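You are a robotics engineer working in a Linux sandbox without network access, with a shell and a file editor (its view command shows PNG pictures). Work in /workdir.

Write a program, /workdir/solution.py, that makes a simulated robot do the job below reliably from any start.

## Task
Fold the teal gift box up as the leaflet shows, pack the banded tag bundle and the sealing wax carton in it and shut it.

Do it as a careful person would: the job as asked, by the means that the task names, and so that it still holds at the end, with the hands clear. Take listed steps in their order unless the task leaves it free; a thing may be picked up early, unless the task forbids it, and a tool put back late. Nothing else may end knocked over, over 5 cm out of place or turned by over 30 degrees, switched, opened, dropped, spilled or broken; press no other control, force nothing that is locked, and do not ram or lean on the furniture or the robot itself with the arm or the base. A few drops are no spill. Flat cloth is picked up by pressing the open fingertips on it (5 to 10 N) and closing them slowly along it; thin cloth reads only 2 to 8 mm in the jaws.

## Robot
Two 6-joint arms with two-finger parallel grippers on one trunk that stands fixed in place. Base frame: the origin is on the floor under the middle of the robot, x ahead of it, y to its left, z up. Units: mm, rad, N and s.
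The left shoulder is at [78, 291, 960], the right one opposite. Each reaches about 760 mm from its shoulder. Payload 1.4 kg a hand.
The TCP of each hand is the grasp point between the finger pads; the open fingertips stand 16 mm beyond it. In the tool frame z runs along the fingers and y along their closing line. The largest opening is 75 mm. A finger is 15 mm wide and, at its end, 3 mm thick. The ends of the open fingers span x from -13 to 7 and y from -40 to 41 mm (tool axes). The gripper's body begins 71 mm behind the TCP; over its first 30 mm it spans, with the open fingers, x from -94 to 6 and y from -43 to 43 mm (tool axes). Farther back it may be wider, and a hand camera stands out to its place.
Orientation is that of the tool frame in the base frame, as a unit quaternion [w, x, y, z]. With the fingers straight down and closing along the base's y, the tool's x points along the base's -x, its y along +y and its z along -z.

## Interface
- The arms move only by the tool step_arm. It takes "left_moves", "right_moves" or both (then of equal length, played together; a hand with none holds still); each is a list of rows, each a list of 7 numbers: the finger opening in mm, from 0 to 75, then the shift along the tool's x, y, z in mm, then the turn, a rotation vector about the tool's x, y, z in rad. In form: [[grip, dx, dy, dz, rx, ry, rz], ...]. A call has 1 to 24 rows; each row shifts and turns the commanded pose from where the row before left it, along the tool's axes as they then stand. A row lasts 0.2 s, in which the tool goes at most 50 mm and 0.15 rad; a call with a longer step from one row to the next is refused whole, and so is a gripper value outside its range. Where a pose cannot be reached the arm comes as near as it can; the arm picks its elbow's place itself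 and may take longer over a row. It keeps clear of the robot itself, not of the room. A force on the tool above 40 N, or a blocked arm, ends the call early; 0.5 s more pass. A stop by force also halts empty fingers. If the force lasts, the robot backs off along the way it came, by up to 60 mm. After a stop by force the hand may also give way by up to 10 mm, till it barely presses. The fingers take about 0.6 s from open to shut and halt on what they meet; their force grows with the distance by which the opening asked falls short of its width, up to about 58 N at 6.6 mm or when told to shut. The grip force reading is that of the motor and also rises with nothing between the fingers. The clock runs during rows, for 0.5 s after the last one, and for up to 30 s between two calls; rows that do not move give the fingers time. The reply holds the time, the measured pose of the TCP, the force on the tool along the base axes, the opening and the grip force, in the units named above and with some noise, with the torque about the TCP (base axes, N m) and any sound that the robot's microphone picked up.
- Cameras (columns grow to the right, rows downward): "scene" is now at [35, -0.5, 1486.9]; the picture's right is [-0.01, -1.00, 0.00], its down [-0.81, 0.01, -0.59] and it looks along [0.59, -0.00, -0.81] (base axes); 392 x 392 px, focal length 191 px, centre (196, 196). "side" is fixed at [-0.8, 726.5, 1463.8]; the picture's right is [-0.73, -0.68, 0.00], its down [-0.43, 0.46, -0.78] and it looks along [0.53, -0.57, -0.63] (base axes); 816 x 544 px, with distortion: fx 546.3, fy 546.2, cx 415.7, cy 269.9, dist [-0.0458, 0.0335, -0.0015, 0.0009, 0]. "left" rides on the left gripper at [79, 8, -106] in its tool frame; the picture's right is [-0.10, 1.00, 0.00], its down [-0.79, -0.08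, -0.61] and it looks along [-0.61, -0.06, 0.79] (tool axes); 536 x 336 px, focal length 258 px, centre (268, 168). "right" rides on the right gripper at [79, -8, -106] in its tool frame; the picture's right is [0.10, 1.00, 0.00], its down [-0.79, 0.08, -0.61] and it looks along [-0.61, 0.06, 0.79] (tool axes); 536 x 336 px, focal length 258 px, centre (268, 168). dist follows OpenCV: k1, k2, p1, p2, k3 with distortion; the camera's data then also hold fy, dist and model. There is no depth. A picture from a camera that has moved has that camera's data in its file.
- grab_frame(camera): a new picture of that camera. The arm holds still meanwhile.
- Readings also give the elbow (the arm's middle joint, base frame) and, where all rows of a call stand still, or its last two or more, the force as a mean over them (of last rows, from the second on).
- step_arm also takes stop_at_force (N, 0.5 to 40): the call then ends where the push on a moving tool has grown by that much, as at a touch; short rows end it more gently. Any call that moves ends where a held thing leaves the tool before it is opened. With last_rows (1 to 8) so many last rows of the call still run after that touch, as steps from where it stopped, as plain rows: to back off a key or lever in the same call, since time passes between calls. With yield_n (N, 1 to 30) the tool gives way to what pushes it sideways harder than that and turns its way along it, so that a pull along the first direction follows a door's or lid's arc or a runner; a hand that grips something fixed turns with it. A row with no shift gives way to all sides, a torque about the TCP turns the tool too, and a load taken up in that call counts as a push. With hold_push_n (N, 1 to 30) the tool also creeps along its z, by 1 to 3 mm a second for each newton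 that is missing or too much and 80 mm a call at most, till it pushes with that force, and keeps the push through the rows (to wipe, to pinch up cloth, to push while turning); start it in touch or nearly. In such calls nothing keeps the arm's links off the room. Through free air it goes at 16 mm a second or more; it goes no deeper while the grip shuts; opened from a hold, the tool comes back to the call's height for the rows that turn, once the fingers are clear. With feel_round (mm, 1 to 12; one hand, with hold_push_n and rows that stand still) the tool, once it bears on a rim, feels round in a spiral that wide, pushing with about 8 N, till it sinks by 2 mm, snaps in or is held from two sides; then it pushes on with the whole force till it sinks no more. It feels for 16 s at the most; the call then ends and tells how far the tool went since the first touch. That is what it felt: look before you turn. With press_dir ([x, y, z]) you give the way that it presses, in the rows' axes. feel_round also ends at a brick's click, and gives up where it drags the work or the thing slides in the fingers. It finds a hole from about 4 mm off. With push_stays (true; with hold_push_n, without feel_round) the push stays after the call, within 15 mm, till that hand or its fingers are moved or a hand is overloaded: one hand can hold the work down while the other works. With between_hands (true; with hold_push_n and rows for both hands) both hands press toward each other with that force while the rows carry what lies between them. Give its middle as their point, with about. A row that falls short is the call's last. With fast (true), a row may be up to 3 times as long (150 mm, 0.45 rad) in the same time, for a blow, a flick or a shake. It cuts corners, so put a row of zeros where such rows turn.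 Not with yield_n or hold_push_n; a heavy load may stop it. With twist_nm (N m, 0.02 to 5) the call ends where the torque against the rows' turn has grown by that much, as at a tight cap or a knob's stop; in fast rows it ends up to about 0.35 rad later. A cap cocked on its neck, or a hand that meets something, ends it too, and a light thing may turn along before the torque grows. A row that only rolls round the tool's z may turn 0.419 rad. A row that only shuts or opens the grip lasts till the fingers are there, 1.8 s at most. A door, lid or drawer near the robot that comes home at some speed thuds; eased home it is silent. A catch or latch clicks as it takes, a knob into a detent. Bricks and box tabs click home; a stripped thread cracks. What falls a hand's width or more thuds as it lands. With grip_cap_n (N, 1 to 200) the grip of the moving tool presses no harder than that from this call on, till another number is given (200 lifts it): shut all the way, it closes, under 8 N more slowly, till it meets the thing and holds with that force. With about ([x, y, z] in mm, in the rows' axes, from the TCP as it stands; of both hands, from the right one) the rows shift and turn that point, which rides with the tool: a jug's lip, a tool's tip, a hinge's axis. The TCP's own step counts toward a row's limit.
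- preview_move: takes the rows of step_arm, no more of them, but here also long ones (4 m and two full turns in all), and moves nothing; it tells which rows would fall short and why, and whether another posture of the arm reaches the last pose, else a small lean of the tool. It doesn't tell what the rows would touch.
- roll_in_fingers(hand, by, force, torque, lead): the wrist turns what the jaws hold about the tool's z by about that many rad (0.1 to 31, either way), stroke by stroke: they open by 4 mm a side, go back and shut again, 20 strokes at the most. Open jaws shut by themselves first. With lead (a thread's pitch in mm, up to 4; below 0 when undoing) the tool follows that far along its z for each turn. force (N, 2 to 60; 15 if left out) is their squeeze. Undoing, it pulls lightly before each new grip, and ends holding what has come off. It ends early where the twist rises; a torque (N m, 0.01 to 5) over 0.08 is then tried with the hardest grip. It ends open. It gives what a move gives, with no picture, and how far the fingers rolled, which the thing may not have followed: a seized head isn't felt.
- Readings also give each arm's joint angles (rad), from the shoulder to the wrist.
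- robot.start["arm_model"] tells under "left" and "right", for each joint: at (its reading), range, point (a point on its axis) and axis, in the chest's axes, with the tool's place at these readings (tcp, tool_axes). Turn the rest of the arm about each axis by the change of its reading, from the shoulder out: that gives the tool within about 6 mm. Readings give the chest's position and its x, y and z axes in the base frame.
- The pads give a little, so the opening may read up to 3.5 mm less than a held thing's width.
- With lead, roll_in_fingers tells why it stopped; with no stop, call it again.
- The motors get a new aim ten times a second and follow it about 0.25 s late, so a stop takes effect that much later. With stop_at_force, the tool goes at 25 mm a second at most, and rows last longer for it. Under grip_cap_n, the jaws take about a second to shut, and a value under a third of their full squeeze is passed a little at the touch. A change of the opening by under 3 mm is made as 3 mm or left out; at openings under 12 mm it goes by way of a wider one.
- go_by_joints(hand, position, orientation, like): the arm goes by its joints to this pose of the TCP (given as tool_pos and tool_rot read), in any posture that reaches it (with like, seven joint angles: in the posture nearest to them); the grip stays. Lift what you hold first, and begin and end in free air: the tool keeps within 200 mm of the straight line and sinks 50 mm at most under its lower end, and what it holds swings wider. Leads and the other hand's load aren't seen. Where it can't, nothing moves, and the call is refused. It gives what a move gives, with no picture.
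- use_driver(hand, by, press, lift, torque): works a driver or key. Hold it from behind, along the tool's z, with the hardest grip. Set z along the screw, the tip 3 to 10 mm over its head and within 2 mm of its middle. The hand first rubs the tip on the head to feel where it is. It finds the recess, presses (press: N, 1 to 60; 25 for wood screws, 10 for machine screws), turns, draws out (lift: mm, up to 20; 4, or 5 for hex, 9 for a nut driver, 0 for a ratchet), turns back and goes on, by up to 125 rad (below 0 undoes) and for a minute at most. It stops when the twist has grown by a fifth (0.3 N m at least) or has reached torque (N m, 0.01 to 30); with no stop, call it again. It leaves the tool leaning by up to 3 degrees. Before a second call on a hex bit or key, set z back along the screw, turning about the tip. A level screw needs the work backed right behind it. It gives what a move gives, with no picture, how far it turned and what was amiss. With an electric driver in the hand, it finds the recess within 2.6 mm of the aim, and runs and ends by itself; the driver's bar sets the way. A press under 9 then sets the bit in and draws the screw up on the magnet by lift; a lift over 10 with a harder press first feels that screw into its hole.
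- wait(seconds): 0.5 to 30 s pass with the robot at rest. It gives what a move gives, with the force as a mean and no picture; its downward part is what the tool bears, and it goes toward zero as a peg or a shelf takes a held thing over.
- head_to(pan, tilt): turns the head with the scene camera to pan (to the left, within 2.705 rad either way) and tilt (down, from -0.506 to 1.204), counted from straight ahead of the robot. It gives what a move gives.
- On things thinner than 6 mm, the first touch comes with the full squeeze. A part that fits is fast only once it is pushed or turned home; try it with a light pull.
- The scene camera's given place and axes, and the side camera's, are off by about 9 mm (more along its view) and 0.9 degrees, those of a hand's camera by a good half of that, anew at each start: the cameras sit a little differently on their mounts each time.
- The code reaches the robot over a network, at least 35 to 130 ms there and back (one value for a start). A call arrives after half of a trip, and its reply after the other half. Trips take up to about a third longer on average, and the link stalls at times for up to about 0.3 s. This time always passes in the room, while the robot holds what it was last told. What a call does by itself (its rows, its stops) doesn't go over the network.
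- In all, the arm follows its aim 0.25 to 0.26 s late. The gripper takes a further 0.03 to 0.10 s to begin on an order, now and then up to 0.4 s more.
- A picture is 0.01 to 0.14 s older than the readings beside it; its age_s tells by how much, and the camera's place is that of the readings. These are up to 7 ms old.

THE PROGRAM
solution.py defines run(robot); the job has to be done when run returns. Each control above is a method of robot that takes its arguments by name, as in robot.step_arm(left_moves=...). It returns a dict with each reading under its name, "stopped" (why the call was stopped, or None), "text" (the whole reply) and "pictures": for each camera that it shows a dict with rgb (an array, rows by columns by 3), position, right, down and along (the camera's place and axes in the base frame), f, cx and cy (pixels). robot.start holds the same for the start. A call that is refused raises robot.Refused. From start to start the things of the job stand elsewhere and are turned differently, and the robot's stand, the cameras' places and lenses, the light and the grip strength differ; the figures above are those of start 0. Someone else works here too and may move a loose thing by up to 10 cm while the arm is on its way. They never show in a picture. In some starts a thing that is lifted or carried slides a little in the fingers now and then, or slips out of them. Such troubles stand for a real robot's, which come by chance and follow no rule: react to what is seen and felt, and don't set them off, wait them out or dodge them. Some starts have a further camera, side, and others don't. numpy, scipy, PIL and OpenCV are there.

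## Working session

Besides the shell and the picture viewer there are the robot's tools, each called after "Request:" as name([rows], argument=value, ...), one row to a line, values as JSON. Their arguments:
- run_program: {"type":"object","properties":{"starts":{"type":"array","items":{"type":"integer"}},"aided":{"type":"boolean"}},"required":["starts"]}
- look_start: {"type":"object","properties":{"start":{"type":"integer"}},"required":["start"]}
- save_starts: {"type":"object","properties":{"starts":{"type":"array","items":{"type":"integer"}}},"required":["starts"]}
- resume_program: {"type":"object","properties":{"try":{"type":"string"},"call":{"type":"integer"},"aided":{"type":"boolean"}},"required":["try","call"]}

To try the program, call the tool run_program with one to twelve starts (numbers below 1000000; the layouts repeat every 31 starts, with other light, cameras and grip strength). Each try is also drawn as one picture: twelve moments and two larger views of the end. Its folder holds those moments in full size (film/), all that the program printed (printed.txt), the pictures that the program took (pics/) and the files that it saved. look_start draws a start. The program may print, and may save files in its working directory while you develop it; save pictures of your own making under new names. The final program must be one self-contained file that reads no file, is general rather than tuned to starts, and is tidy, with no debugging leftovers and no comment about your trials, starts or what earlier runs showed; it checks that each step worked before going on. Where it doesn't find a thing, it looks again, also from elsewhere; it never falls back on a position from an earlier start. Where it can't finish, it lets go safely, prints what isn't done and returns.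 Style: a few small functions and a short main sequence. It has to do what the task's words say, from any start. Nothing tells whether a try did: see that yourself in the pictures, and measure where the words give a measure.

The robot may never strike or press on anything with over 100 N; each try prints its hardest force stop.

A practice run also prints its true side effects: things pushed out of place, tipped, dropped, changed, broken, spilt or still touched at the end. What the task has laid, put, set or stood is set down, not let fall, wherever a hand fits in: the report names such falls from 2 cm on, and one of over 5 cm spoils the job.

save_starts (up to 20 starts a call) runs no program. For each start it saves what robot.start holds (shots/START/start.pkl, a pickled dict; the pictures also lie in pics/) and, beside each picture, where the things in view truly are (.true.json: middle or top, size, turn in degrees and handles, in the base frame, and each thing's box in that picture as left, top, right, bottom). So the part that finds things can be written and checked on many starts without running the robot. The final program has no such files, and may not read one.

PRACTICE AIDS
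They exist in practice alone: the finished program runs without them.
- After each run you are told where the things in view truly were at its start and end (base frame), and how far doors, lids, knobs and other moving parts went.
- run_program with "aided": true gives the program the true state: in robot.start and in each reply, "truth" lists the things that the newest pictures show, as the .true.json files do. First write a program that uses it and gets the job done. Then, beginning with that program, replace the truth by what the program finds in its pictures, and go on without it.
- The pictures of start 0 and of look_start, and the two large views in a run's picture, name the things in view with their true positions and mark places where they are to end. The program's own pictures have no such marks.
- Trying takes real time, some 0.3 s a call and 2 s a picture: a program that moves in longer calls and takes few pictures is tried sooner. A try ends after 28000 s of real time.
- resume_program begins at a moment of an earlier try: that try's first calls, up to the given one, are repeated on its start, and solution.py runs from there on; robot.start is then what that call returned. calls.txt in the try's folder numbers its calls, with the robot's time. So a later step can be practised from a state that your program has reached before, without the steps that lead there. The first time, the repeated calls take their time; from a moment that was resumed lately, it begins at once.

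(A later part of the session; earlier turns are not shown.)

```bash
cd /workdir; cat src/f_plan.py src/e_find.py
```

```text
# ---------------------------------------------------------------- choosing how to do a thing

PITCHES, FLIPS = (range(-30, 31, 10), .002), ((0, 1), 0)
BULK = 26           # so many of a hand's balls belong to its body and camera


class Move:
    """The ways in which a hand could do one thing, perhaps while the other makes the move `holder`.

    build(**option) gives the aims, stage by stage, from 'above' to 'free'. Each choice is a pair: its values
    and their cost per unit. The fingers may meet the panels in `touches`; `folds` tells for some stages which
    creases stand otherwise by their end. A way's score is the arm's room to its limits (rad) less the costs.
    """

    def __init__(self, rig, hand, build, touches=(), folds=(), holder=None, **choices):
        self.rig, self.hand, self.build, self.holder = rig, hand, build, holder
        self.options = [dict(zip(choices, values)) for values in product(*[values for values, _ in choices.values()])]
        built = [build(**option) for option in self.options]
        self.tools, self.points, self.pushes, balls = (
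            np.array([[get(aims[-1]) for aims in stages.values()] for stages in built])
            for get in (Aim.tool, lambda aim: aim.point, lambda aim: aim.push, lambda aim: aim.balls(True)))
        clear = (balls[:, :, :BULK, 2] - balls[:, :, :BULK, 3]).min((1, 2))
        for k, stage in enumerate(built[0]):
            frames = panel_frames({**rig.belief.angles(), **dict(folds).get(stage, {})})
            clear = np.min([clear, box_gap(balls[:, k, :BULK], frames) - 4, box_gap(balls[:, k, BULK:], frames, touches)], 0)
        self.costs = .012 * np.maximum(6 - clear, 0) + [sum(norm(option[key]) * choices[key][1] for key in option) for option in self.options]

    def asked(self, boxes):
        """The joint angles at the end of each stage, and those to ask for there."""
        q = self.rig.belief.joints(self.hand, boxes @ self.tools)
        return q, pushing(self.hand, q, self.points, turned(boxes, self.pushes))

    def scores(self, places):
        """For each place of the box, the score of each option."""
        hand, boxes = self.hand, flat_pose(*places.T)[:, None, None]
        (q, asked), tools = self.asked(boxes), boxes @ self.tools
        tips = turned(tools, self.points) + tools[..., :3, 3]
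        pin, other = map(self.rig.table.inside, (tips, tips - turned(tools, self.points * (0, 2, 0))))
        borne = np.where(self.pushes[..., 2] < -7, np.minimum(pin, abs(other + 14) - 14) / 200 + .01, 1)
        room = np.min([joint_room(q), joint_room(asked), borne], 0).min(-1)
        far = np.maximum(norm((tips - SHOULDER[hand])[..., :2], axis=-1).max(-1) - 420, 0)
        costs = self.costs + .0002 * far + .004 * abs(q[..., 0, :] - self.rig.arms[hand].q).max(-1)
        hopeful = (room > -.05) & (costs < .3)
        room[hopeful] = np.minimum(room[hopeful], .05 + body_room(hand, arm_balls(hand, asked[hopeful], 75)).min(-1) / 200)
        return np.minimum(room, .14) - 4 * np.maximum(.04 - room, 0) - costs

    def spaces(self, place, numbers, stages=slice(None)):
        """The balls that the arm fills in the course of some options."""
        asked = self.asked(flat_pose(*place))[1][numbers][:, stages]
        return arm_balls(self.hand, asked, 60)[:, :, 7:].reshape(len(numbers), -1, 4).astype(np.float32)

    def ways(self, places, tries=3):
        """For each place the best score, the option that has it, and the holder's option that keeps clear of that."""
        if not self.holder:
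            return [(own.max(), own.argmax(), None) for own in self.scores(places)]
        found = []
        for place, own, other in zip(places, self.scores(places), self.holder.scores(places)):
            mine, theirs = np.argsort(-own)[:tries], np.argsort(-other)[:60]
            near = np.maximum(APART + 12 - gap(self.spaces(place, mine)[:, None], self.holder.spaces(place, theirs, [0, -2])), 0)
            both = .8 * np.minimum.outer(own[mine], other[theirs]) + .2 * np.maximum.outer(own[mine], other[theirs]) - .004 * near
            i, k = divmod(both.argmax(), len(theirs))
            found.append((both.max(), mine[i], theirs[k]))
        return found

    def fitness(self, places):
        return vec(*[way[0] for way in self.ways(places)])

    def choose(self):
        self.score, own, other = self.ways(self.rig.belief.place[None], 10)[0]
        self.settle_on(own)
        if self.holder:
            self.holder.settle_on(other)

    def settle_on(self, number):
        self.number, self.option, self.space = number, self.options[number], self.spaces(self.rig.belief.place, [number])[0]

    def rebuild(self):
        self.aims = self.build(**self.option)

    def do(self, *stages, brace=0, meanwhile='hold', **options):
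        """Runs some stages. The holder meets that share of their sideways push, and may go through a stage of its own."""
        ways = {self.hand: [aim for stage in stages for aim in self.aims[stage]]}
        if brace:
            holds = self.holder.aims[meanwhile][-(meanwhile == 'hold'):]
            ways[self.holder.hand] = [hold.but(push=hold.push - brace * aim.push * (1, 1, 0))
                                      for aim, hold in zip(ways[self.hand], holds + holds[-1:] * len(ways[self.hand]))]
        return self.rig.go(ways, **options)

    def come(self):
        """Brings the hand above its work; tells whether it had far to go."""
        self.rebuild()
        rig, above = self.rig, self.aims['above'][0]
        far = rig.arms[self.hand].lost or abs(rig.belief.joints(self.hand, rig.belief.box() @ above.tool()) - rig.arms[self.hand].q).max() > .3
        if far:
            rig.travel(self.hand, above)
        return far

    def take_hold(self):
        if 'grip' in self.aims:
            self.do('above', 'down', grip_cap_n=200)
            self.do('grip', grip_cap_n=32)
            if not 1 < self.rig.arms[self.hand].width + 3.5 < 14:
                self.let_go()
                return False
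            return self.do('hold')
        return self.do('above', 'down', 'hold')

    def let_go(self):
        return self.do('free', grip_cap_n=200) or self.do('free')

    def lag(self, stage):
        """How far the hand is from the end of a stage."""
        return norm(self.rig.off_aim(self.hand, self.aims[stage][-1]))

    def begin(self, choose=True):
        """Brings the hand above its work and the holder into touch, and makes the aims from a fresh look."""
        holder = self.holder
        for _ in range(4):
            if choose:
                self.choose()
            if gap(self.rig.commanded_balls(OTHER[self.hand]), self.space) < APART + 4:
                self.rig.park(OTHER[self.hand])
            if self.come() or holder:
                self.do('above', grip_cap_n=200)
                if not sight(self.rig, self.hand, 2, 1):
                    continue
            if holder:
                holder.come()
                if not (holder.take_hold() and sight(self.rig, self.hand, 2, 1)):
                    continue
                holder.landed = self.rig.off_aim(holder.hand, holder.aims['hold'][-1])
            return self.rebuild()
        raise Trouble('the hands do not get to the box')


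def across(origin, heading, along, pitch, flip):
    """A maker of aims for jaws that close along x, which runs from `origin` toward `heading`.

    `tilt` swings the fingertips toward +x. `finger` is -1 or 1 for the tip on that side, 0 for the middle.
    """
    frame, s, corner = flat_pose(*origin, heading, 0), -1 if flip else 1, 7.5 * abs(sin(pitch))

    def at(x, z, tilt, width, finger=0, push=(0, 0), pace=40, grip=None):
        return Aim((x - corner * sin(tilt), along, z + corner * cos(tilt)), hand_axes(180 * flip, tilt, 0, pitch * s), width,
                   (0, finger * s * width / 2, TIP), (push[0], 0, push[1]), pace, grip).seen_from(frame)
    return at


def stroke(at, *lines):
    """Aims for the lower one of two leaning fingers, three from each line to the next.

    A line holds the fingertip's place (ahead and up), the hand's tilt, its opening, and its push ahead and down.
    """
    return [at(x, z, tilt, width, -1, (ahead, -down), grip=width * (width > 14))
            for a, b in zip(lines, lines[1:]) for x, z, tilt, width, ahead, down in np.linspace(a, b, 4)[1:]]


def touching(frames, name, spot, axes, width=0, point=FINGERTIPS, drop=0):
    """The aim at which a finger just touches a panel's outer face near a spot, and the way out from there."""
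    back = np.maximum(-frames[name][:3, 2], (-1, -1, 1e-6))
    back /= norm(back)
    place = apply(frames[name], (*spot, 0))
    place[2] = max(place[2] - drop, 5)
    aim = Aim(place + 50 * back, axes, width, point)
    balls, out = aim.balls()[hand_balls(round(width))[:, 1] * point[1] >= 0], 50.
    for _ in range(25):
        free = panel_gap(balls, frames, name)
        if free < .2 or out < -15:
            break
        out, balls = out - free, balls - free * np.r_[back, 0]
    return aim.but(place=place + out * back), back


def bearing(rig, hand, u, v):
    """The heading from a shoulder to a spot, in the box's frame."""
    x, y, _ = apply(inv(rig.belief.box()), SHOULDER[hand])
    return np.degrees(np.arctan2(v - y, u - x))


def view_move(rig, hand, u, v, height, roll):
    heading = bearing(rig, hand, u, v)

    def build(lean, nearer):
        return dict(above=[Aim((u - nearer * cos(heading), v - nearer * sin(heading), height), hand_axes(heading + 90 + roll, lean, heading), 75)])
    return Move(rig, hand, build, lean=(range(0, 46, 5), .001), nearer=((0, -40, 40, 80, 120), .0004))


def press_move(rig, hand, spots, force, folds=()):
    """Shut fingers press on one of the spots, which are given best first."""
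    def build(spot, roll, lean, toward):
        aim = Aim((*spots[spot], 4), hand_axes(heading + 90 + roll, lean, heading + toward), 0, push=(0, 0, -force))
        return dict(above=[aim.eased(0, 0, 72)], down=landing(aim)[:3], hold=landing(aim)[3:], free=[aim.eased(0, 0, 1), aim.eased(0, 0, 72)])
    heading = bearing(rig, hand, *spots[0])
    return Move(rig, hand, build, ('base',) if abs(spots[0][1]) < 80 else ('base', 'back', 'lid'), dict.fromkeys(('down', 'hold'), dict(folds)),
                spot=(range(len(spots)), .002), roll=((-80, -40, 0, 40, 80), 0), lean=((5, 20, 35, 48), .0006), toward=((-35, 0, 35), 0))


def pinch_move(rig, hand, force, alongs, tilts=(), sides=(1, -1)):
    """The jaws take a side wall and press it down. With tilts for the hand to choose from, they set it upright."""
    def build(side, along, pitch, flip, tilt):
        at, angle = across((94 * side, 0), 90 - 90 * side, along * side, pitch, flip), rig.belief.angles()[SIDES[side]]
        x, tilt = 25 * cos(angle), tilt if tilts else (angle - 90) / 2
        shut, loose = at(0 if tilts else x, 25, tilt, 3, grip=0), at(x + .25 * max(tilt, 0), 25, tilt, 40, pace=25)
        return dict(above=[loose.shifted(0, 0, 50)], down=[loose], grip=still(shut, 6), hold=[shut.but(push=(0, 0, -force))],
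                    free=[shut, loose, loose, loose.eased(0, 0, 50)])
    return Move(rig, hand, build, tuple(SIDES.values()), side=(sides, 0), along=alongs, pitch=PITCHES, flip=FLIPS,
                tilt=(tilts or (0,), .004))


# ---------------------------------------------------------------- moving the box to where the arms reach

SIDES = {1: 'far', -1: 'near'}


def standing(rig):
    return [side for side, name in SIDES.items() if rig.belief.angles()[name] > 60]


def table_room(rig, places, margin=12):
    """By how much (mm) the box would have more room at each place than it needs from other things and the table's edge."""
    angles, boxes = rig.belief.angles(), flat_pose(*places.T)
    shadow = [apply(frame, raised(RIMS[name][::4])) for name, frame in panel_frames(angles).items()]
    if angles['front'] < 75:            # for the hands that raise the front wall and fold the ears
        shadow.append(raised([(u, -190 if angles['front'] < 37 else -150) for u in (-60, 0, 60)]))
    if min(angles['far front ear'], angles['far back ear']) < 60:
        shadow.append(raised([(150, v) for v in range(-130, 131, 65)]))
    inside = rig.table.inside(apply(boxes, raised([(-94, -87), (-94, 87), (0, 220)]))) + (15, 15, -35)
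    return np.minimum(rig.table.room(apply(boxes, np.vstack(shadow))).min(1) - margin, inside.min(1))


def make_room(rig, needs, wishes=list, enough=.08, again=True):
    """Moves the box if the needed moves are hard where it lies, to where they, and the wished ones, are easier. Tells whether it did."""
    here = rig.belief.place.copy()
    room = table_room(rig, here[None])[0]
    if room > -6 and min(move.fitness(here[None])[0] for move in needs) > enough:
        return False
    shifts = product(range(-120, 121, 30), range(-200, 201, 40), range(-54, 55, 18) if standing(rig) else (0,))
    shifts = np.array(sorted(shifts, key=norm))
    fits = [table_room(rig, here + t * shifts, 12 + 12 * (t < 1)) > min(room - 14, 0) * (t < 1) for t in (.2, .4, .6, .8, 1)]
    shifts = shifts[np.all(fits, 0) | ~shifts.any(1)]
    effort = abs(shifts) @ (.00005, .00005, .00015)
    effort[0] = .01 * max(-room - 6, 0) - .015
    effort += np.maximum(abs((here + shifts)[:, 1:] - (160, 5)) - (200, 42), 0) @ (.0005, .002)       # not far to the side, nor much turned
    promise = np.min([move.scores(here + shifts).max(1) for move in needs], 0) - effort
    best = np.unique(np.r_[0, np.argsort(-promise)[:30]])
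    places = here + shifts[best]
    value = np.min([move.fitness(places) for move in needs], 0) - effort[best]
    for move in wishes():
        value += .2 * np.clip(move.fitness(places), -.05, .1)
    movers = ([pinch_move(rig, hand, 0, ((0, -35, 35), .0003), sides=standing(rig)) for hand in HANDS] if standing(rig) else
              [press_move(rig, LEFT, [(0, 40), (-40, 40), (40, 40)], 7.5)])
    carried = np.hstack([mover.scores(places) for mover in movers])
    carried = np.minimum(carried, carried[0])
    value[1:] += np.minimum(carried[1:].max(1), 0)
    if value.argmax():
        which, number = divmod(carried[value.argmax()].argmax(), len(movers[0].options))
        movers[which].settle_on(number)
        rig.park(OTHER[movers[which].hand])
        for _ in range(3):
            shift_box(rig, movers[which], places[value.argmax()])
            if norm((rig.belief.place - places[value.argmax()])[:2]) < 22:
                break
        if again:
            make_room(rig, needs, wishes, min(enough, -.02), False)
    return value.argmax() > 0


def shift_box(rig, mover, goal):
    """Slides the box over the table, by a side wall or under a pressing finger."""
    belief, hand = rig.belief, mover.hand
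    mover.begin(choose=False)
    if not mover.take_hold():
        return
    start, hold, before = belief.place.copy(), mover.aims['hold'][-1], rig.tool(hand)
    held = hold.place + rig.off_aim(hand, hold)
    toward = np.r_[(goal - start)[:2], 0] / norm((goal - start)[:2] + 1e-6)
    carried = 1 if 'grip' in mover.aims else .69        # card under a pressing finger lags behind
    goal = start + (goal - start) / carried * (1, 1, 'grip' in mover.aims)
    drag = -.6 * hold.push[2] * toward
    way = [hold.seen_from(flat_pose(*(start + t * (goal - start)))) for t in (.05, .25, .5, .75, 1)]
    rig.go({hand: [aim.but(push=aim.push + drag, pace=18) for aim in way] + way[-1:]}, pose())
    D = rig.tool(hand) @ inv(before)
    belief.place[2] += np.degrees(np.arctan2(D[1, 0] - D[0, 1], D[0, 0] + D[1, 1])) * ('grip' in mover.aims)
    belief.place[:2] += carried * (apply(rig.tool(hand), hold.point) - apply(belief.box(), held))[:2]
    mover.let_go()
    if 'grip' in mover.aims:
        belief.expect(SIDES[mover.option['side']], 80, 3)
    sight(rig, hand, 8 / carried, 4 / carried)


# ---------------------------------------------------------------- finding things

def seen_at(rig, picture, image, points, outside=np.nan):
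    """The values of an image at the pixels that show these points of the base frame."""
    pixels = project(picture, apply(inv(rig.belief.camera(picture)), points))
    return map_coordinates(image, [pixels[..., 1], pixels[..., 0]], order=1, cval=outside)


def best_place(rig, picture, image, inner, outers, *ranges):
    """The (x, y, yaw) at which an image is higher at the inner points than at any group of outer ones, with that contrast."""
    shifts, best = raised(list(product(*ranges[:2])), TABLE), (-np.inf, None)
    for yaw in ranges[2]:
        inside, *outside = (seen_at(rig, picture, image, shifts[:, None] + apply(flat_pose(0, 0, yaw, 0), points), 0).mean(1)
                            for points in (inner, *outers))
        scores = inside - (np.mean(outside, 0) + np.max(outside, 0)) / 2
        if scores.max() > best[0]:
            best = (scores.max(), vec(*shifts[scores.argmax(), :2], yaw))
    return best


def around(middle, reach, steps):
    return [m + np.arange(-(r // step), r // step + 1) * step for m, r, step in zip(middle, reach, steps)]


def find_box(rig, picture, middle, reach):
    """Searches a scene picture for the box, folded as it is believed to be."""
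    frames = panel_frames(rig.belief.angles())
    inner = np.vstack([apply(frames[name], raised(.85 * rim[::8, :2] + .15 * rim[:, :2].mean(0))) for name, rim in RIMS.items()])
    T = inv(rig.belief.camera(picture)) @ flat_pose(*middle)
    ring = raised([(u, v) for u in range(-190, 191, 18) for v in range(-240, 391, 18)])
    met = [np.isfinite(first_hit({name: T @ F for name, F in frames.items()}, apply(T, ring + (*step, 0))).min(0))
           for step in ((0, 0), (28, 0), (-28, 0), (0, 28), (0, -28))]
    teal = np.where(np.isnan(picture['teal']), .4, picture['teal'] > .14)
    contrast, place = best_place(rig, picture, teal, inner, [ring[~met[0] & np.any(met[1:], 0)]], *around(middle, reach, (14, 14, 6)))
    if contrast > .35:
        rig.belief.assume(Belief.PLACE, place, (14, 14, 4))
    return contrast > .35 and rig.look('scene', picture)


def search(rig, middle, reach):
    """Takes both arms out of the way and finds the box with the scene camera; gives the picture."""
    rig.park(*HANDS)
    for pan, tilt in ((None, None), (.3, 1.), (-.1, .85)):
        if pan is not None:
            rig.take(rig.robot.head_to(pan=pan, tilt=tilt))
        picture = rig.picture('scene')
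        if find_box(rig, picture, middle, reach):
            return picture
    raise Trouble('the box cannot be found')


def sight(rig, hand, shift=3, turn=1.5):
    """Looks at the box, which may have moved a little. Tells whether that hand saw it; if not, it was found from afar."""
    for more in (1, 5):
        rig.belief.unsettle(shift * more, turn * more)
        if rig.look(hand):
            return True
    search(rig, rig.belief.place.copy(), (112, 112, 36))
    return False


class Table:
    """Where the table's near edge runs and where its top is free, from a scene picture of the flat blank."""
    CELL, CORNER, SHAPE = 5, vec(100, -600), (160, 280)

    def __init__(self, rig, picture):
        cells = raised(self.CORNER + self.CELL * np.indices(self.SHAPE).reshape(2, -1).T, TABLE)
        r, g, b, teal = (seen_at(rig, picture, image, cells).reshape(self.SHAPE)
                         for image in (*cv2.split(picture['rgb'].astype(np.float32)), picture['teal']))
        blank = np.zeros(self.SHAPE, np.uint8)
        for _, _, _, outline in PANELS.values():
            cv2.fillConvexPoly(blank, np.round(self.index(apply(rig.belief.box(), raised(outline)))[:, ::-1]).astype(np.int32), 1)
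        away, yellow = distance_transform_edt(blank == 0) * self.CELL, (2 * g - r - b) / (r + g + 20)
        usual = np.nanpercentile(yellow[(away > 15) & (away < 60) & (teal < 0)], 70)
        self.bare = (teal < .05) & ((yellow > .55 * usual) | (np.minimum(r, g) > 246))
        self.edge = self.near_edge(binary_opening(self.bare, np.ones((4, 4))), away > 15)
        taken = ~self.bare & (away > 15) & np.isfinite(teal) & (self.inside(cells).reshape(self.SHAPE) > 12)
        taken = binary_opening(taken, np.ones((3, 3)))
        self.free = (distance_transform_edt(~taken) - distance_transform_edt(taken)) * self.CELL

    def index(self, points):
        return (points[..., :2] - self.CORNER) / self.CELL

    def near_edge(self, bare, uncovered):
        """The line x = a + b y on which most columns of the map begin to be table."""
        first, columns = bare.argmax(0), np.arange(self.SHAPE[1])
        ok = bare.any(0) & uncovered[np.maximum(first - 1, 0), columns]
        x, y = (self.CORNER + self.CELL * np.c_[first, columns][ok]).T
        lines = product(np.arange(120, 500, 3), np.linspace(-.25, .25, 51))
        return max(lines, key=lambda line: (abs(x - line[0] - line[1] * y) < 6).sum())

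    def inside(self, points):
        """How far points lie beyond the near edge."""
        return points[..., 0] - self.edge[0] - self.edge[1] * points[..., 1] - 8

    def room(self, points):
        """How far points lie from other things."""
        return map_coordinates(self.free, np.moveaxis(self.index(points), -1, 0), order=1, mode='nearest')
```

```bash
cd /workdir; cat src/d_move.py src/k_main.py
```

```text
# ---------------------------------------------------------------- moving

APART = 45          # mm that the arms keep between them


class Aim:
    """A point of the tool at a place, with the tool's axes, its opening and the force it pushes with.

    `pace` is in mm a row. `grip` is the opening to ask for where the jaws are to press on something.
    """

    def __init__(self, place, axes, opening, point=FINGERTIPS, push=(0, 0, 0), pace=40, grip=None):
        self.place, self.axes, self.opening, self.grip = vec(*place), axes, opening, grip
        self.point, self.push, self.pace = vec(*point), vec(*push), pace

    def tool(self):
        return pose(self.place - self.axes @ self.point, self.axes)

    def order(self):
        return self.opening if self.grip is None else self.grip

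    def balls(self, coarse=False):
        return moved(self.tool(), hand_balls(round(self.opening), coarse))

    def but(self, **changes):
        return Aim(**{**vars(self), **changes})

    def shifted(self, *by):
        return self.but(place=self.place + by)

    def eased(self, *by):
        """The same without a push, and perhaps shifted."""
        return self.but(place=self.place + (by or 0), push=(0, 0, 0), pace=30)

    def seen_from(self, frame):
        return self.but(place=apply(frame, self.place), axes=frame[:3, :3] @ self.axes, push=frame[:3, :3] @ self.push)


def still(aim, rows):
    """Keeps an aim up for some rows, stirring a little against the joints' friction."""
    return [aim.shifted(0, 0, .3 * (i % 2)) for i in range(rows)]


def landing(aim):
    """Comes down on a spot without a push, which would lead the soft arm astray in the air, and presses only then."""
    touch = aim.eased(0, 0, -3).but(pace=5)
    return [aim.eased(0, 0, 9), touch, touch.shifted(0, 0, -.3), aim.but(push=aim.push * min(1, 5 / norm(aim.push))), aim]


class Arm:
    """Turns wanted joint angles into rows, allowing for the joints' friction and give."""

    def __init__(self, hand):
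        self.hand, self.slack, self.bias = hand, np.zeros(6), np.zeros(6)

    def read(self, reply):
        w, *axis = vec(*reply[self.hand + '_tool_rot'])
        turn = 2 * np.arctan2(norm(axis), w) * vec(*axis) / max(norm(axis), 1e-9)
        self.measured = pose(reply[self.hand + '_tool_pos'], rot(turn))
        self.q, self.width = backward(self.hand, self.measured), reply[self.hand + '_gripper_width']

    def start_afresh(self, lost=True):
        """After a stop, which slackens both arms, the commanded pose is known only roughly till the next rest in free air."""
        self.wanted, self.command, self.push, self.lost = self.q, self.measured, np.zeros(3), lost

    def bearable(self, q, point, push):
        """As much of a push as the arm can keep up between calls without counting as blocked."""
        lead = forward(self.hand, pushing(self.hand, q, point, push)) - forward(self.hand, q)
        return push * min(1, 82 / max(norm(lead[:3, 3]), 1))

    def command_for(self, q, point, push):
        self.slack = np.clip(self.slack + (q - self.wanted) / .002, -1, 1)
        self.wanted, self.push = q, push
        return forward(self.hand, pushing(self.hand, q, point, push) + STICTION * self.slack + self.bias)

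    def rows_needed(self, command, speed):
        D = inv(self.command) @ command
        return int(max(norm(D[:3, 3]) / 49, norm(rotvec(D[:3, :3])) / .148) / speed) + 1

    def rows_to(self, command, count):
        rows = []
        for left in range(count, 0, -1):
            D = inv(self.command) @ command
            row = np.r_[np.round(D[:3, 3] / left, 1), np.round(rotvec(D[:3, :3]) / left, 3)]
            self.command = self.command @ nudge(row)
            rows.append([float(self.opening), *map(float, row)])
        return rows


class Rig:
    """The robot, with what is known of it and of the box."""

    def __init__(self, robot):
        self.robot, self.arms, self.heard, self.table = robot, {h: Arm(h) for h in HANDS}, '', None
        pictures = robot.start['pictures']
        self.take(robot.start)
        for arm in self.arms.values():
            arm.start_afresh(False)
            arm.opening = 75
        self.given_mounts = {h: inv(self.arms[h].measured) @ camera_pose(pictures[h]) for h in HANDS}
        self.belief = Belief({h: find_mount(pictures[h], h) for h in HANDS})

    def take(self, reply):
        self.reply = reply
        for arm in self.arms.values():
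            arm.read(reply)

    def tool(self, hand):
        return self.belief.tool(hand, self.arms[hand].q)

    def aimed(self, hand):
        return self.belief.tool(hand, self.arms[hand].wanted)

    def send(self, rows, options):
        """Runs rows; tells whether all were done."""
        total = len(next(iter(rows.values())))
        for i in range(0, total, 24):
            self.take(self.robot.step_arm(**{h + '_moves': r[i:i + 24] for h, r in rows.items()}, **options))
            self.heard += str(self.reply.get('heard') or '')
            short = [h for h in rows if any(key.startswith(h + ' hand') for key in self.reply)]
            if short or self.reply['stopped']:
                for h in HANDS if self.reply['stopped'] else short if i + 24 >= total else rows:
                    self.arms[h].start_afresh()
                return False
        return True

    def play(self, path, **options):
        """Runs a list of {hand: (joints, opening, point, push)}; tells whether all of it was done."""
        rows = {h: [] for h in path[0]}
        for i, moment in enumerate(path):
            pause, commands = i == len(path) - 1 or max(map(len, rows.values())) > 20, {}
            for h, (q, opening, point, push) in moment.items():
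                arm = self.arms[h]
                arm.opening = np.clip(opening, 0, 75)
                commands[h] = arm.command_for(q, point, arm.bearable(q, point, push) if pause else push)
            count = max(self.arms[h].rows_needed(commands[h], 2 if options.get('fast') else 1) for h in rows)
            rows = {h: rows[h] + self.arms[h].rows_to(commands[h], count) for h in rows}
            if pause:
                if not self.send(rows, options):
                    return False
                rows = {h: [] for h in rows}
        return True

    def go(self, ways, frame=None, **options):
        """Takes each hand straight through its list of aims, both in step. Aims are in the box's frame unless another is given."""
        frame = self.belief.box() if frame is None else frame
        now, path = {h: (self.aimed(h), self.arms[h].push) for h in ways}, []
        for aims in zip(*ways.values()):
            legs, count = {}, 1
            for h, aim in zip(ways, aims):
                aim, (T, push) = aim.seen_from(frame), now[h]
                start, turn = apply(T, aim.point), rotvec(aim.axes @ T[:3, :3].T)
                count = max(count, norm(aim.place - start) / aim.pace, norm(aim.tool()[:3, 3] - T[:3, 3]) / 40,
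                            norm(turn) / min(.12, aim.pace / 250), norm(aim.push - push) / 6)
                legs[h], now[h] = (aim, start, T[:3, :3], turn, push), (aim.tool(), aim.push)
            for t in np.linspace(0, 1, int(np.ceil(count - 1e-3)) + 1)[1:]:
                path.append({h: (self.belief.joints(h, aim.but(place=start + t * (aim.place - start), axes=rot(t * turn) @ R).tool()),
                                 aim.order(), aim.point, push + t * (aim.push - push))
                             for h, (aim, start, R, turn, push) in legs.items()})
        return self.play(path, **options)

    def outer_share(self, hand, aim):
        """What share of a downward push is borne by the finger that does not hold the aim's point."""
        across = turned(self.tool(hand), -2 * aim.point * (0, 1, 0)) / 1000
        force, torque = (vec(*self.reply[hand + key]) for key in ('_wrist_force', '_wrist_torque'))
        full = np.cross(across, (0, 0, max(force[2], 10)))
        return .5 + torque @ full / (full @ full)

    def off_aim(self, hand, aim):
        """By how much the hand's point lies beyond an aim, in the box's frame."""
        return apply(inv(self.belief.box()) @ self.tool(hand), aim.point) - aim.place

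    def settle(self, hand):
        """Learns from a rest in free air by how much the arm misses its aim."""
        arm = self.arms[hand]
        if arm.lost or abs(arm.wanted - arm.q).max() > .025:
            arm.wanted, arm.command, arm.lost = arm.q, arm.measured @ inv(forward(hand, arm.wanted)) @ arm.command, False
        arm.bias = np.clip(arm.bias + .5 * (arm.wanted - arm.q), -.012, .012)

    def reachable_above(self, hand, T, height):
        """Joint angles with the fingertips above those of T, leant outward as far as the wrist needs."""
        tips = apply(T, FINGERTIPS)
        tips[2] = max(tips[2], TABLE + height)
        out = tips - SHOULDER[hand]
        heading, best = np.degrees(np.arctan2(out[1], out[0])), None
        for lean in (*range(0, 61, 5), *range(-5, -31, -5)):
            q = self.belief.joints(hand, Aim(tips, leaning(lean, heading) @ T[:3, :3], 0).tool())
            if best is None or joint_room(q) > joint_room(best):
                best = q
            if joint_room(q) > .06:
                break
        return best

    def between(self, hand, start, goal):
        """Joint angles from one posture to another, never lower than the line between both ends."""
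        ends = [apply(forward(hand, q), FINGERTIPS) for q in (start, goal)]
        way = []
        for t in np.linspace(0, 1, int(max(abs(goal - start).max() / .2, norm(ends[1] - ends[0]) / 50)) + 2)[1:]:
            q = start + t * (goal - start)
            T = forward(hand, q)
            sunk = (1 - t) * ends[0][2] + t * ends[1][2] - apply(T, FINGERTIPS)[2]
            higher = backward(hand, pose((0, 0, sunk)) @ T)
            way.append(higher if sunk > 1 and joint_room(higher) > .02 else q)
        return way

    def commanded_balls(self, hand):
        arm = self.arms[hand]
        return arm_balls(hand, backward(hand, arm.command), arm.opening)

    def route(self, hand, goal, opening):
        """A way to those joint angles that keeps clear of the robot, the other arm and the box."""
        start, other = self.arms[hand].wanted, self.commanded_balls(OTHER[hand])
        frames, to_box, best = panel_frames(self.belief.angles()), inv(self.belief.box()), (-np.inf, None)

        def room(q):
            balls, own = arm_balls(hand, q, opening), moved(to_box @ self.belief.tool(hand, q), hand_balls(round(opening), True))
            return min(body_room(hand, balls), gap(balls, other) - APART, box_gap(own, frames) - 8)

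        def aside(q, swing, up):
            return self.reachable_above(hand, pose((0, 0, up)) @ self.belief.tool(hand, q - vec(swing, 0, 0, 0, 0, 0)), 0)

        enough = min(room(start), room(goal), 0) - 1
        for swing, up in ((0, 0), (.25, 0), (0, 80), (.5, 40), (.25, 150), (.8, 100), (.5, 220)):
            stops = [start, aside(start, swing, up), aside(goal, swing, up), goal] if swing or up else [start, goal]
            way = [q for a, b in zip(stops, stops[1:]) for q in self.between(hand, a, b)]
            least = min(map(room, way))
            if least > best[0] and min(map(joint_room, way)) > -.02:
                best = (least, way)
            if best[0] > enough:
                break
        return best[1] or [goal]

    def rise(self, hand, height):
        """Lifts a hand straight up if its fingertips are lower than that."""
        if apply(self.aimed(hand), FINGERTIPS)[2] < TABLE + height - 3:
            T = self.belief.tool(hand, self.reachable_above(hand, self.aimed(hand), height))
            self.go({hand: [Aim(apply(T, FINGERTIPS), T[:3, :3], self.arms[hand].opening)]}, pose())

    def travel(self, hand, aim, height=80, frame=None, gently=False):
        """Takes a hand over the top of the box to rest above an aim."""
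        frame = self.belief.box() if frame is None else frame
        goal = self.reachable_above(hand, frame @ aim.tool(), height)
        self.belief.new_posture(hand)
        for _ in range(3):
            self.rise(hand, min(height, 80))
            way = self.route(hand, goal, aim.opening)
            if self.play([{hand: (q, aim.order(), FINGERTIPS, np.zeros(3))} for q in way + way[-1:]], fast=not gently):
                return self.settle(hand)
            self.rise(hand, 130)
        raise Trouble(f'the {hand} arm cannot get through')

    def park(self, *hands):
        for h in hands:
            out = 50 if h == LEFT else -35
            aim = Aim(SHOULDER[h] + (290 * cos(out), 290 * sin(out), -20), hand_axes(90 + out, 20, out), 75)
            if norm(self.aimed(h)[:3, 3] - aim.tool()[:3, 3]) > 30:
                self.travel(h, aim, 190, pose())

    def picture(self, camera):
        picture = dict(self.robot.grab_frame(camera=camera)['pictures'][camera], name=camera)
        if camera in HANDS:
            picture['joints'] = backward(camera, camera_pose(picture) @ inv(self.given_mounts[camera]))
        picture['arms'] = {h: (arm.q, arm.width) for h, arm in self.arms.items()}
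        return self.prepared(picture)

    def prepared(self, picture):
        """Adds to a picture how teal each pixel is, with nan where the robot's own arms may be."""
        hidden, to_camera = np.zeros(picture['rgb'].shape[:2], np.uint8), inv(self.belief.camera(picture))
        for h, (q, width) in picture['arms'].items():
            balls = moved(to_camera @ self.belief.tool(h, q) @ inv(forward(h, q)), arm_balls(h, q, width, False))
            for ball in balls[balls[:, 2] > 50 + balls[:, 3]]:
                radius = (ball[3] + (1.5 if h == picture['name'] else 8)) * picture['f'] * norm(ball[:3]) / ball[2] ** 2
                cv2.circle(hidden, tuple(int(v) for v in project(picture, ball[:3])), int(radius) + 1, 1, -1)
        if picture['name'] in HANDS:
            hidden[int(project(picture, apply(inv(self.belief.mounts[picture['name']]), (8, 0, -63)))[1]):] = 1
        else:
            platform = apply(to_camera, [(x, y, 860) for x, y in ((160, 416), (160, -416), (0, -416), (0, 416))])
            cv2.fillConvexPoly(hidden, project(picture, platform).astype(np.int32), 1)
        picture['teal'], picture['blue'] = tealness(picture['rgb'])
        picture['teal'][hidden > 0] = np.nan
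        return picture

    def look(self, camera, picture=None):
        """Updates the belief from one picture; tells whether the box was seen as believed."""
        return self.belief.see(picture or self.picture(camera), min(apply(self.tool(h), FINGERTIPS)[2] for h in HANDS) > TABLE + 45)


# ---------------------------------------------------------------- the job

# Where each hand hovers to learn its own errors from the flat blank: u, v, height, roll.
VIEWS = {RIGHT: [(-40, -130, 110, 0), (30, -120, 70, 55), (-80, -90, 65, -55)],
         LEFT: [(-20, 60, 110, 0), (0, 210, 80, -50), (0, -60, 70, 50), (50, 20, 65, -65)]}


def survey(rig):
    rig.table = Table(rig, search(rig, (450, 170, 5), (190, 210, 54)))
    for hand, views in VIEWS.items():
        for view in views:
            view_move(rig, hand, *view).begin()
        rig.park(hand)
    picture = rig.picture('scene')
    rig.table = Table(rig, picture if rig.look('scene', picture) else search(rig, rig.belief.place.copy(), (112, 112, 36)))


def front_moves(rig):
    return [*roll_moves(rig), fold_move(rig, 'top')]


def fold_sides(rig):
    """The inner wall's crease is eased first, while the blank still lies flat."""
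    fold(rig, 'inner', lambda: [fold_move(rig, name) for name in SIDES.values()])
    first, second = sorted(SIDES.values(), key=lambda name: -fold_move(rig, name).fitness(rig.belief.place[None])[0])
    fold(rig, first, lambda: [fold_move(rig, second)])
    fold(rig, second, lambda: front_moves(rig))
    fold(rig, first)


def fold_front(rig):
    ears = [name for name in CREASES if name.endswith(' ear')]
    make_room(rig, [ear_move(rig, name) for name in ears], lambda: front_moves(rig), .03)
    fold_ears(rig, ears, lambda: front_moves(rig))
    fold(rig, 'top', lambda: roll_moves(rig))
    fold_ears(rig, [name for name in ears if 'front' in name], lambda: roll_moves(rig))
    lock_front(rig)


def fold_lid(rig):
    names = ['flap', 'far wing', 'near wing', 'far wing']
    for i, name in enumerate(names):
        fold(rig, name, lambda: [fold_move(rig, later) for later in names[i + 1:3]])


def pack_box(rig):
    pack(rig, lambda: lid_moves(rig))


def shut_box(rig):
    fold_lid(rig)
    fold_ears(rig, ['far back ear', 'near back ear'])
    make_room(rig, [lift_move(rig), *lid_moves(rig)], enough=.05)
    shut(rig)


def withdraw(rig):
    """Eases off, opens the jaws and takes both hands away."""
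    for hand in HANDS:
        T = rig.tool(hand)
        here = Aim(apply(T, FINGERTIPS), T[:3, :3], min(rig.arms[hand].width + 15, 75))
        rig.go({hand: [here, here]}, pose(), grip_cap_n=200)
        rig.rise(hand, 110)
    rig.park(*HANDS)


STEPS = [('find the blank', survey), ('fold up the sides', fold_sides), ('fold in the ears and lock the front wall', fold_front),
         ("fold up the lid's wings and flap", fold_lid), ('pack the tag bundle and the wax carton', pack_box), ('shut the box', shut_box)]


def run(robot):
    rig = Rig(robot)
    for done, (_, step) in enumerate(STEPS):
        try:
            step(rig)
        except Exception as trouble:
            print(f'Stopped: {trouble}. Not done:', '; '.join(name for name, _ in STEPS[done:]) + '.')
            break
    else:
        print('The box is folded, packed and shut.')
    with suppress(Exception):
        withdraw(rig)
```

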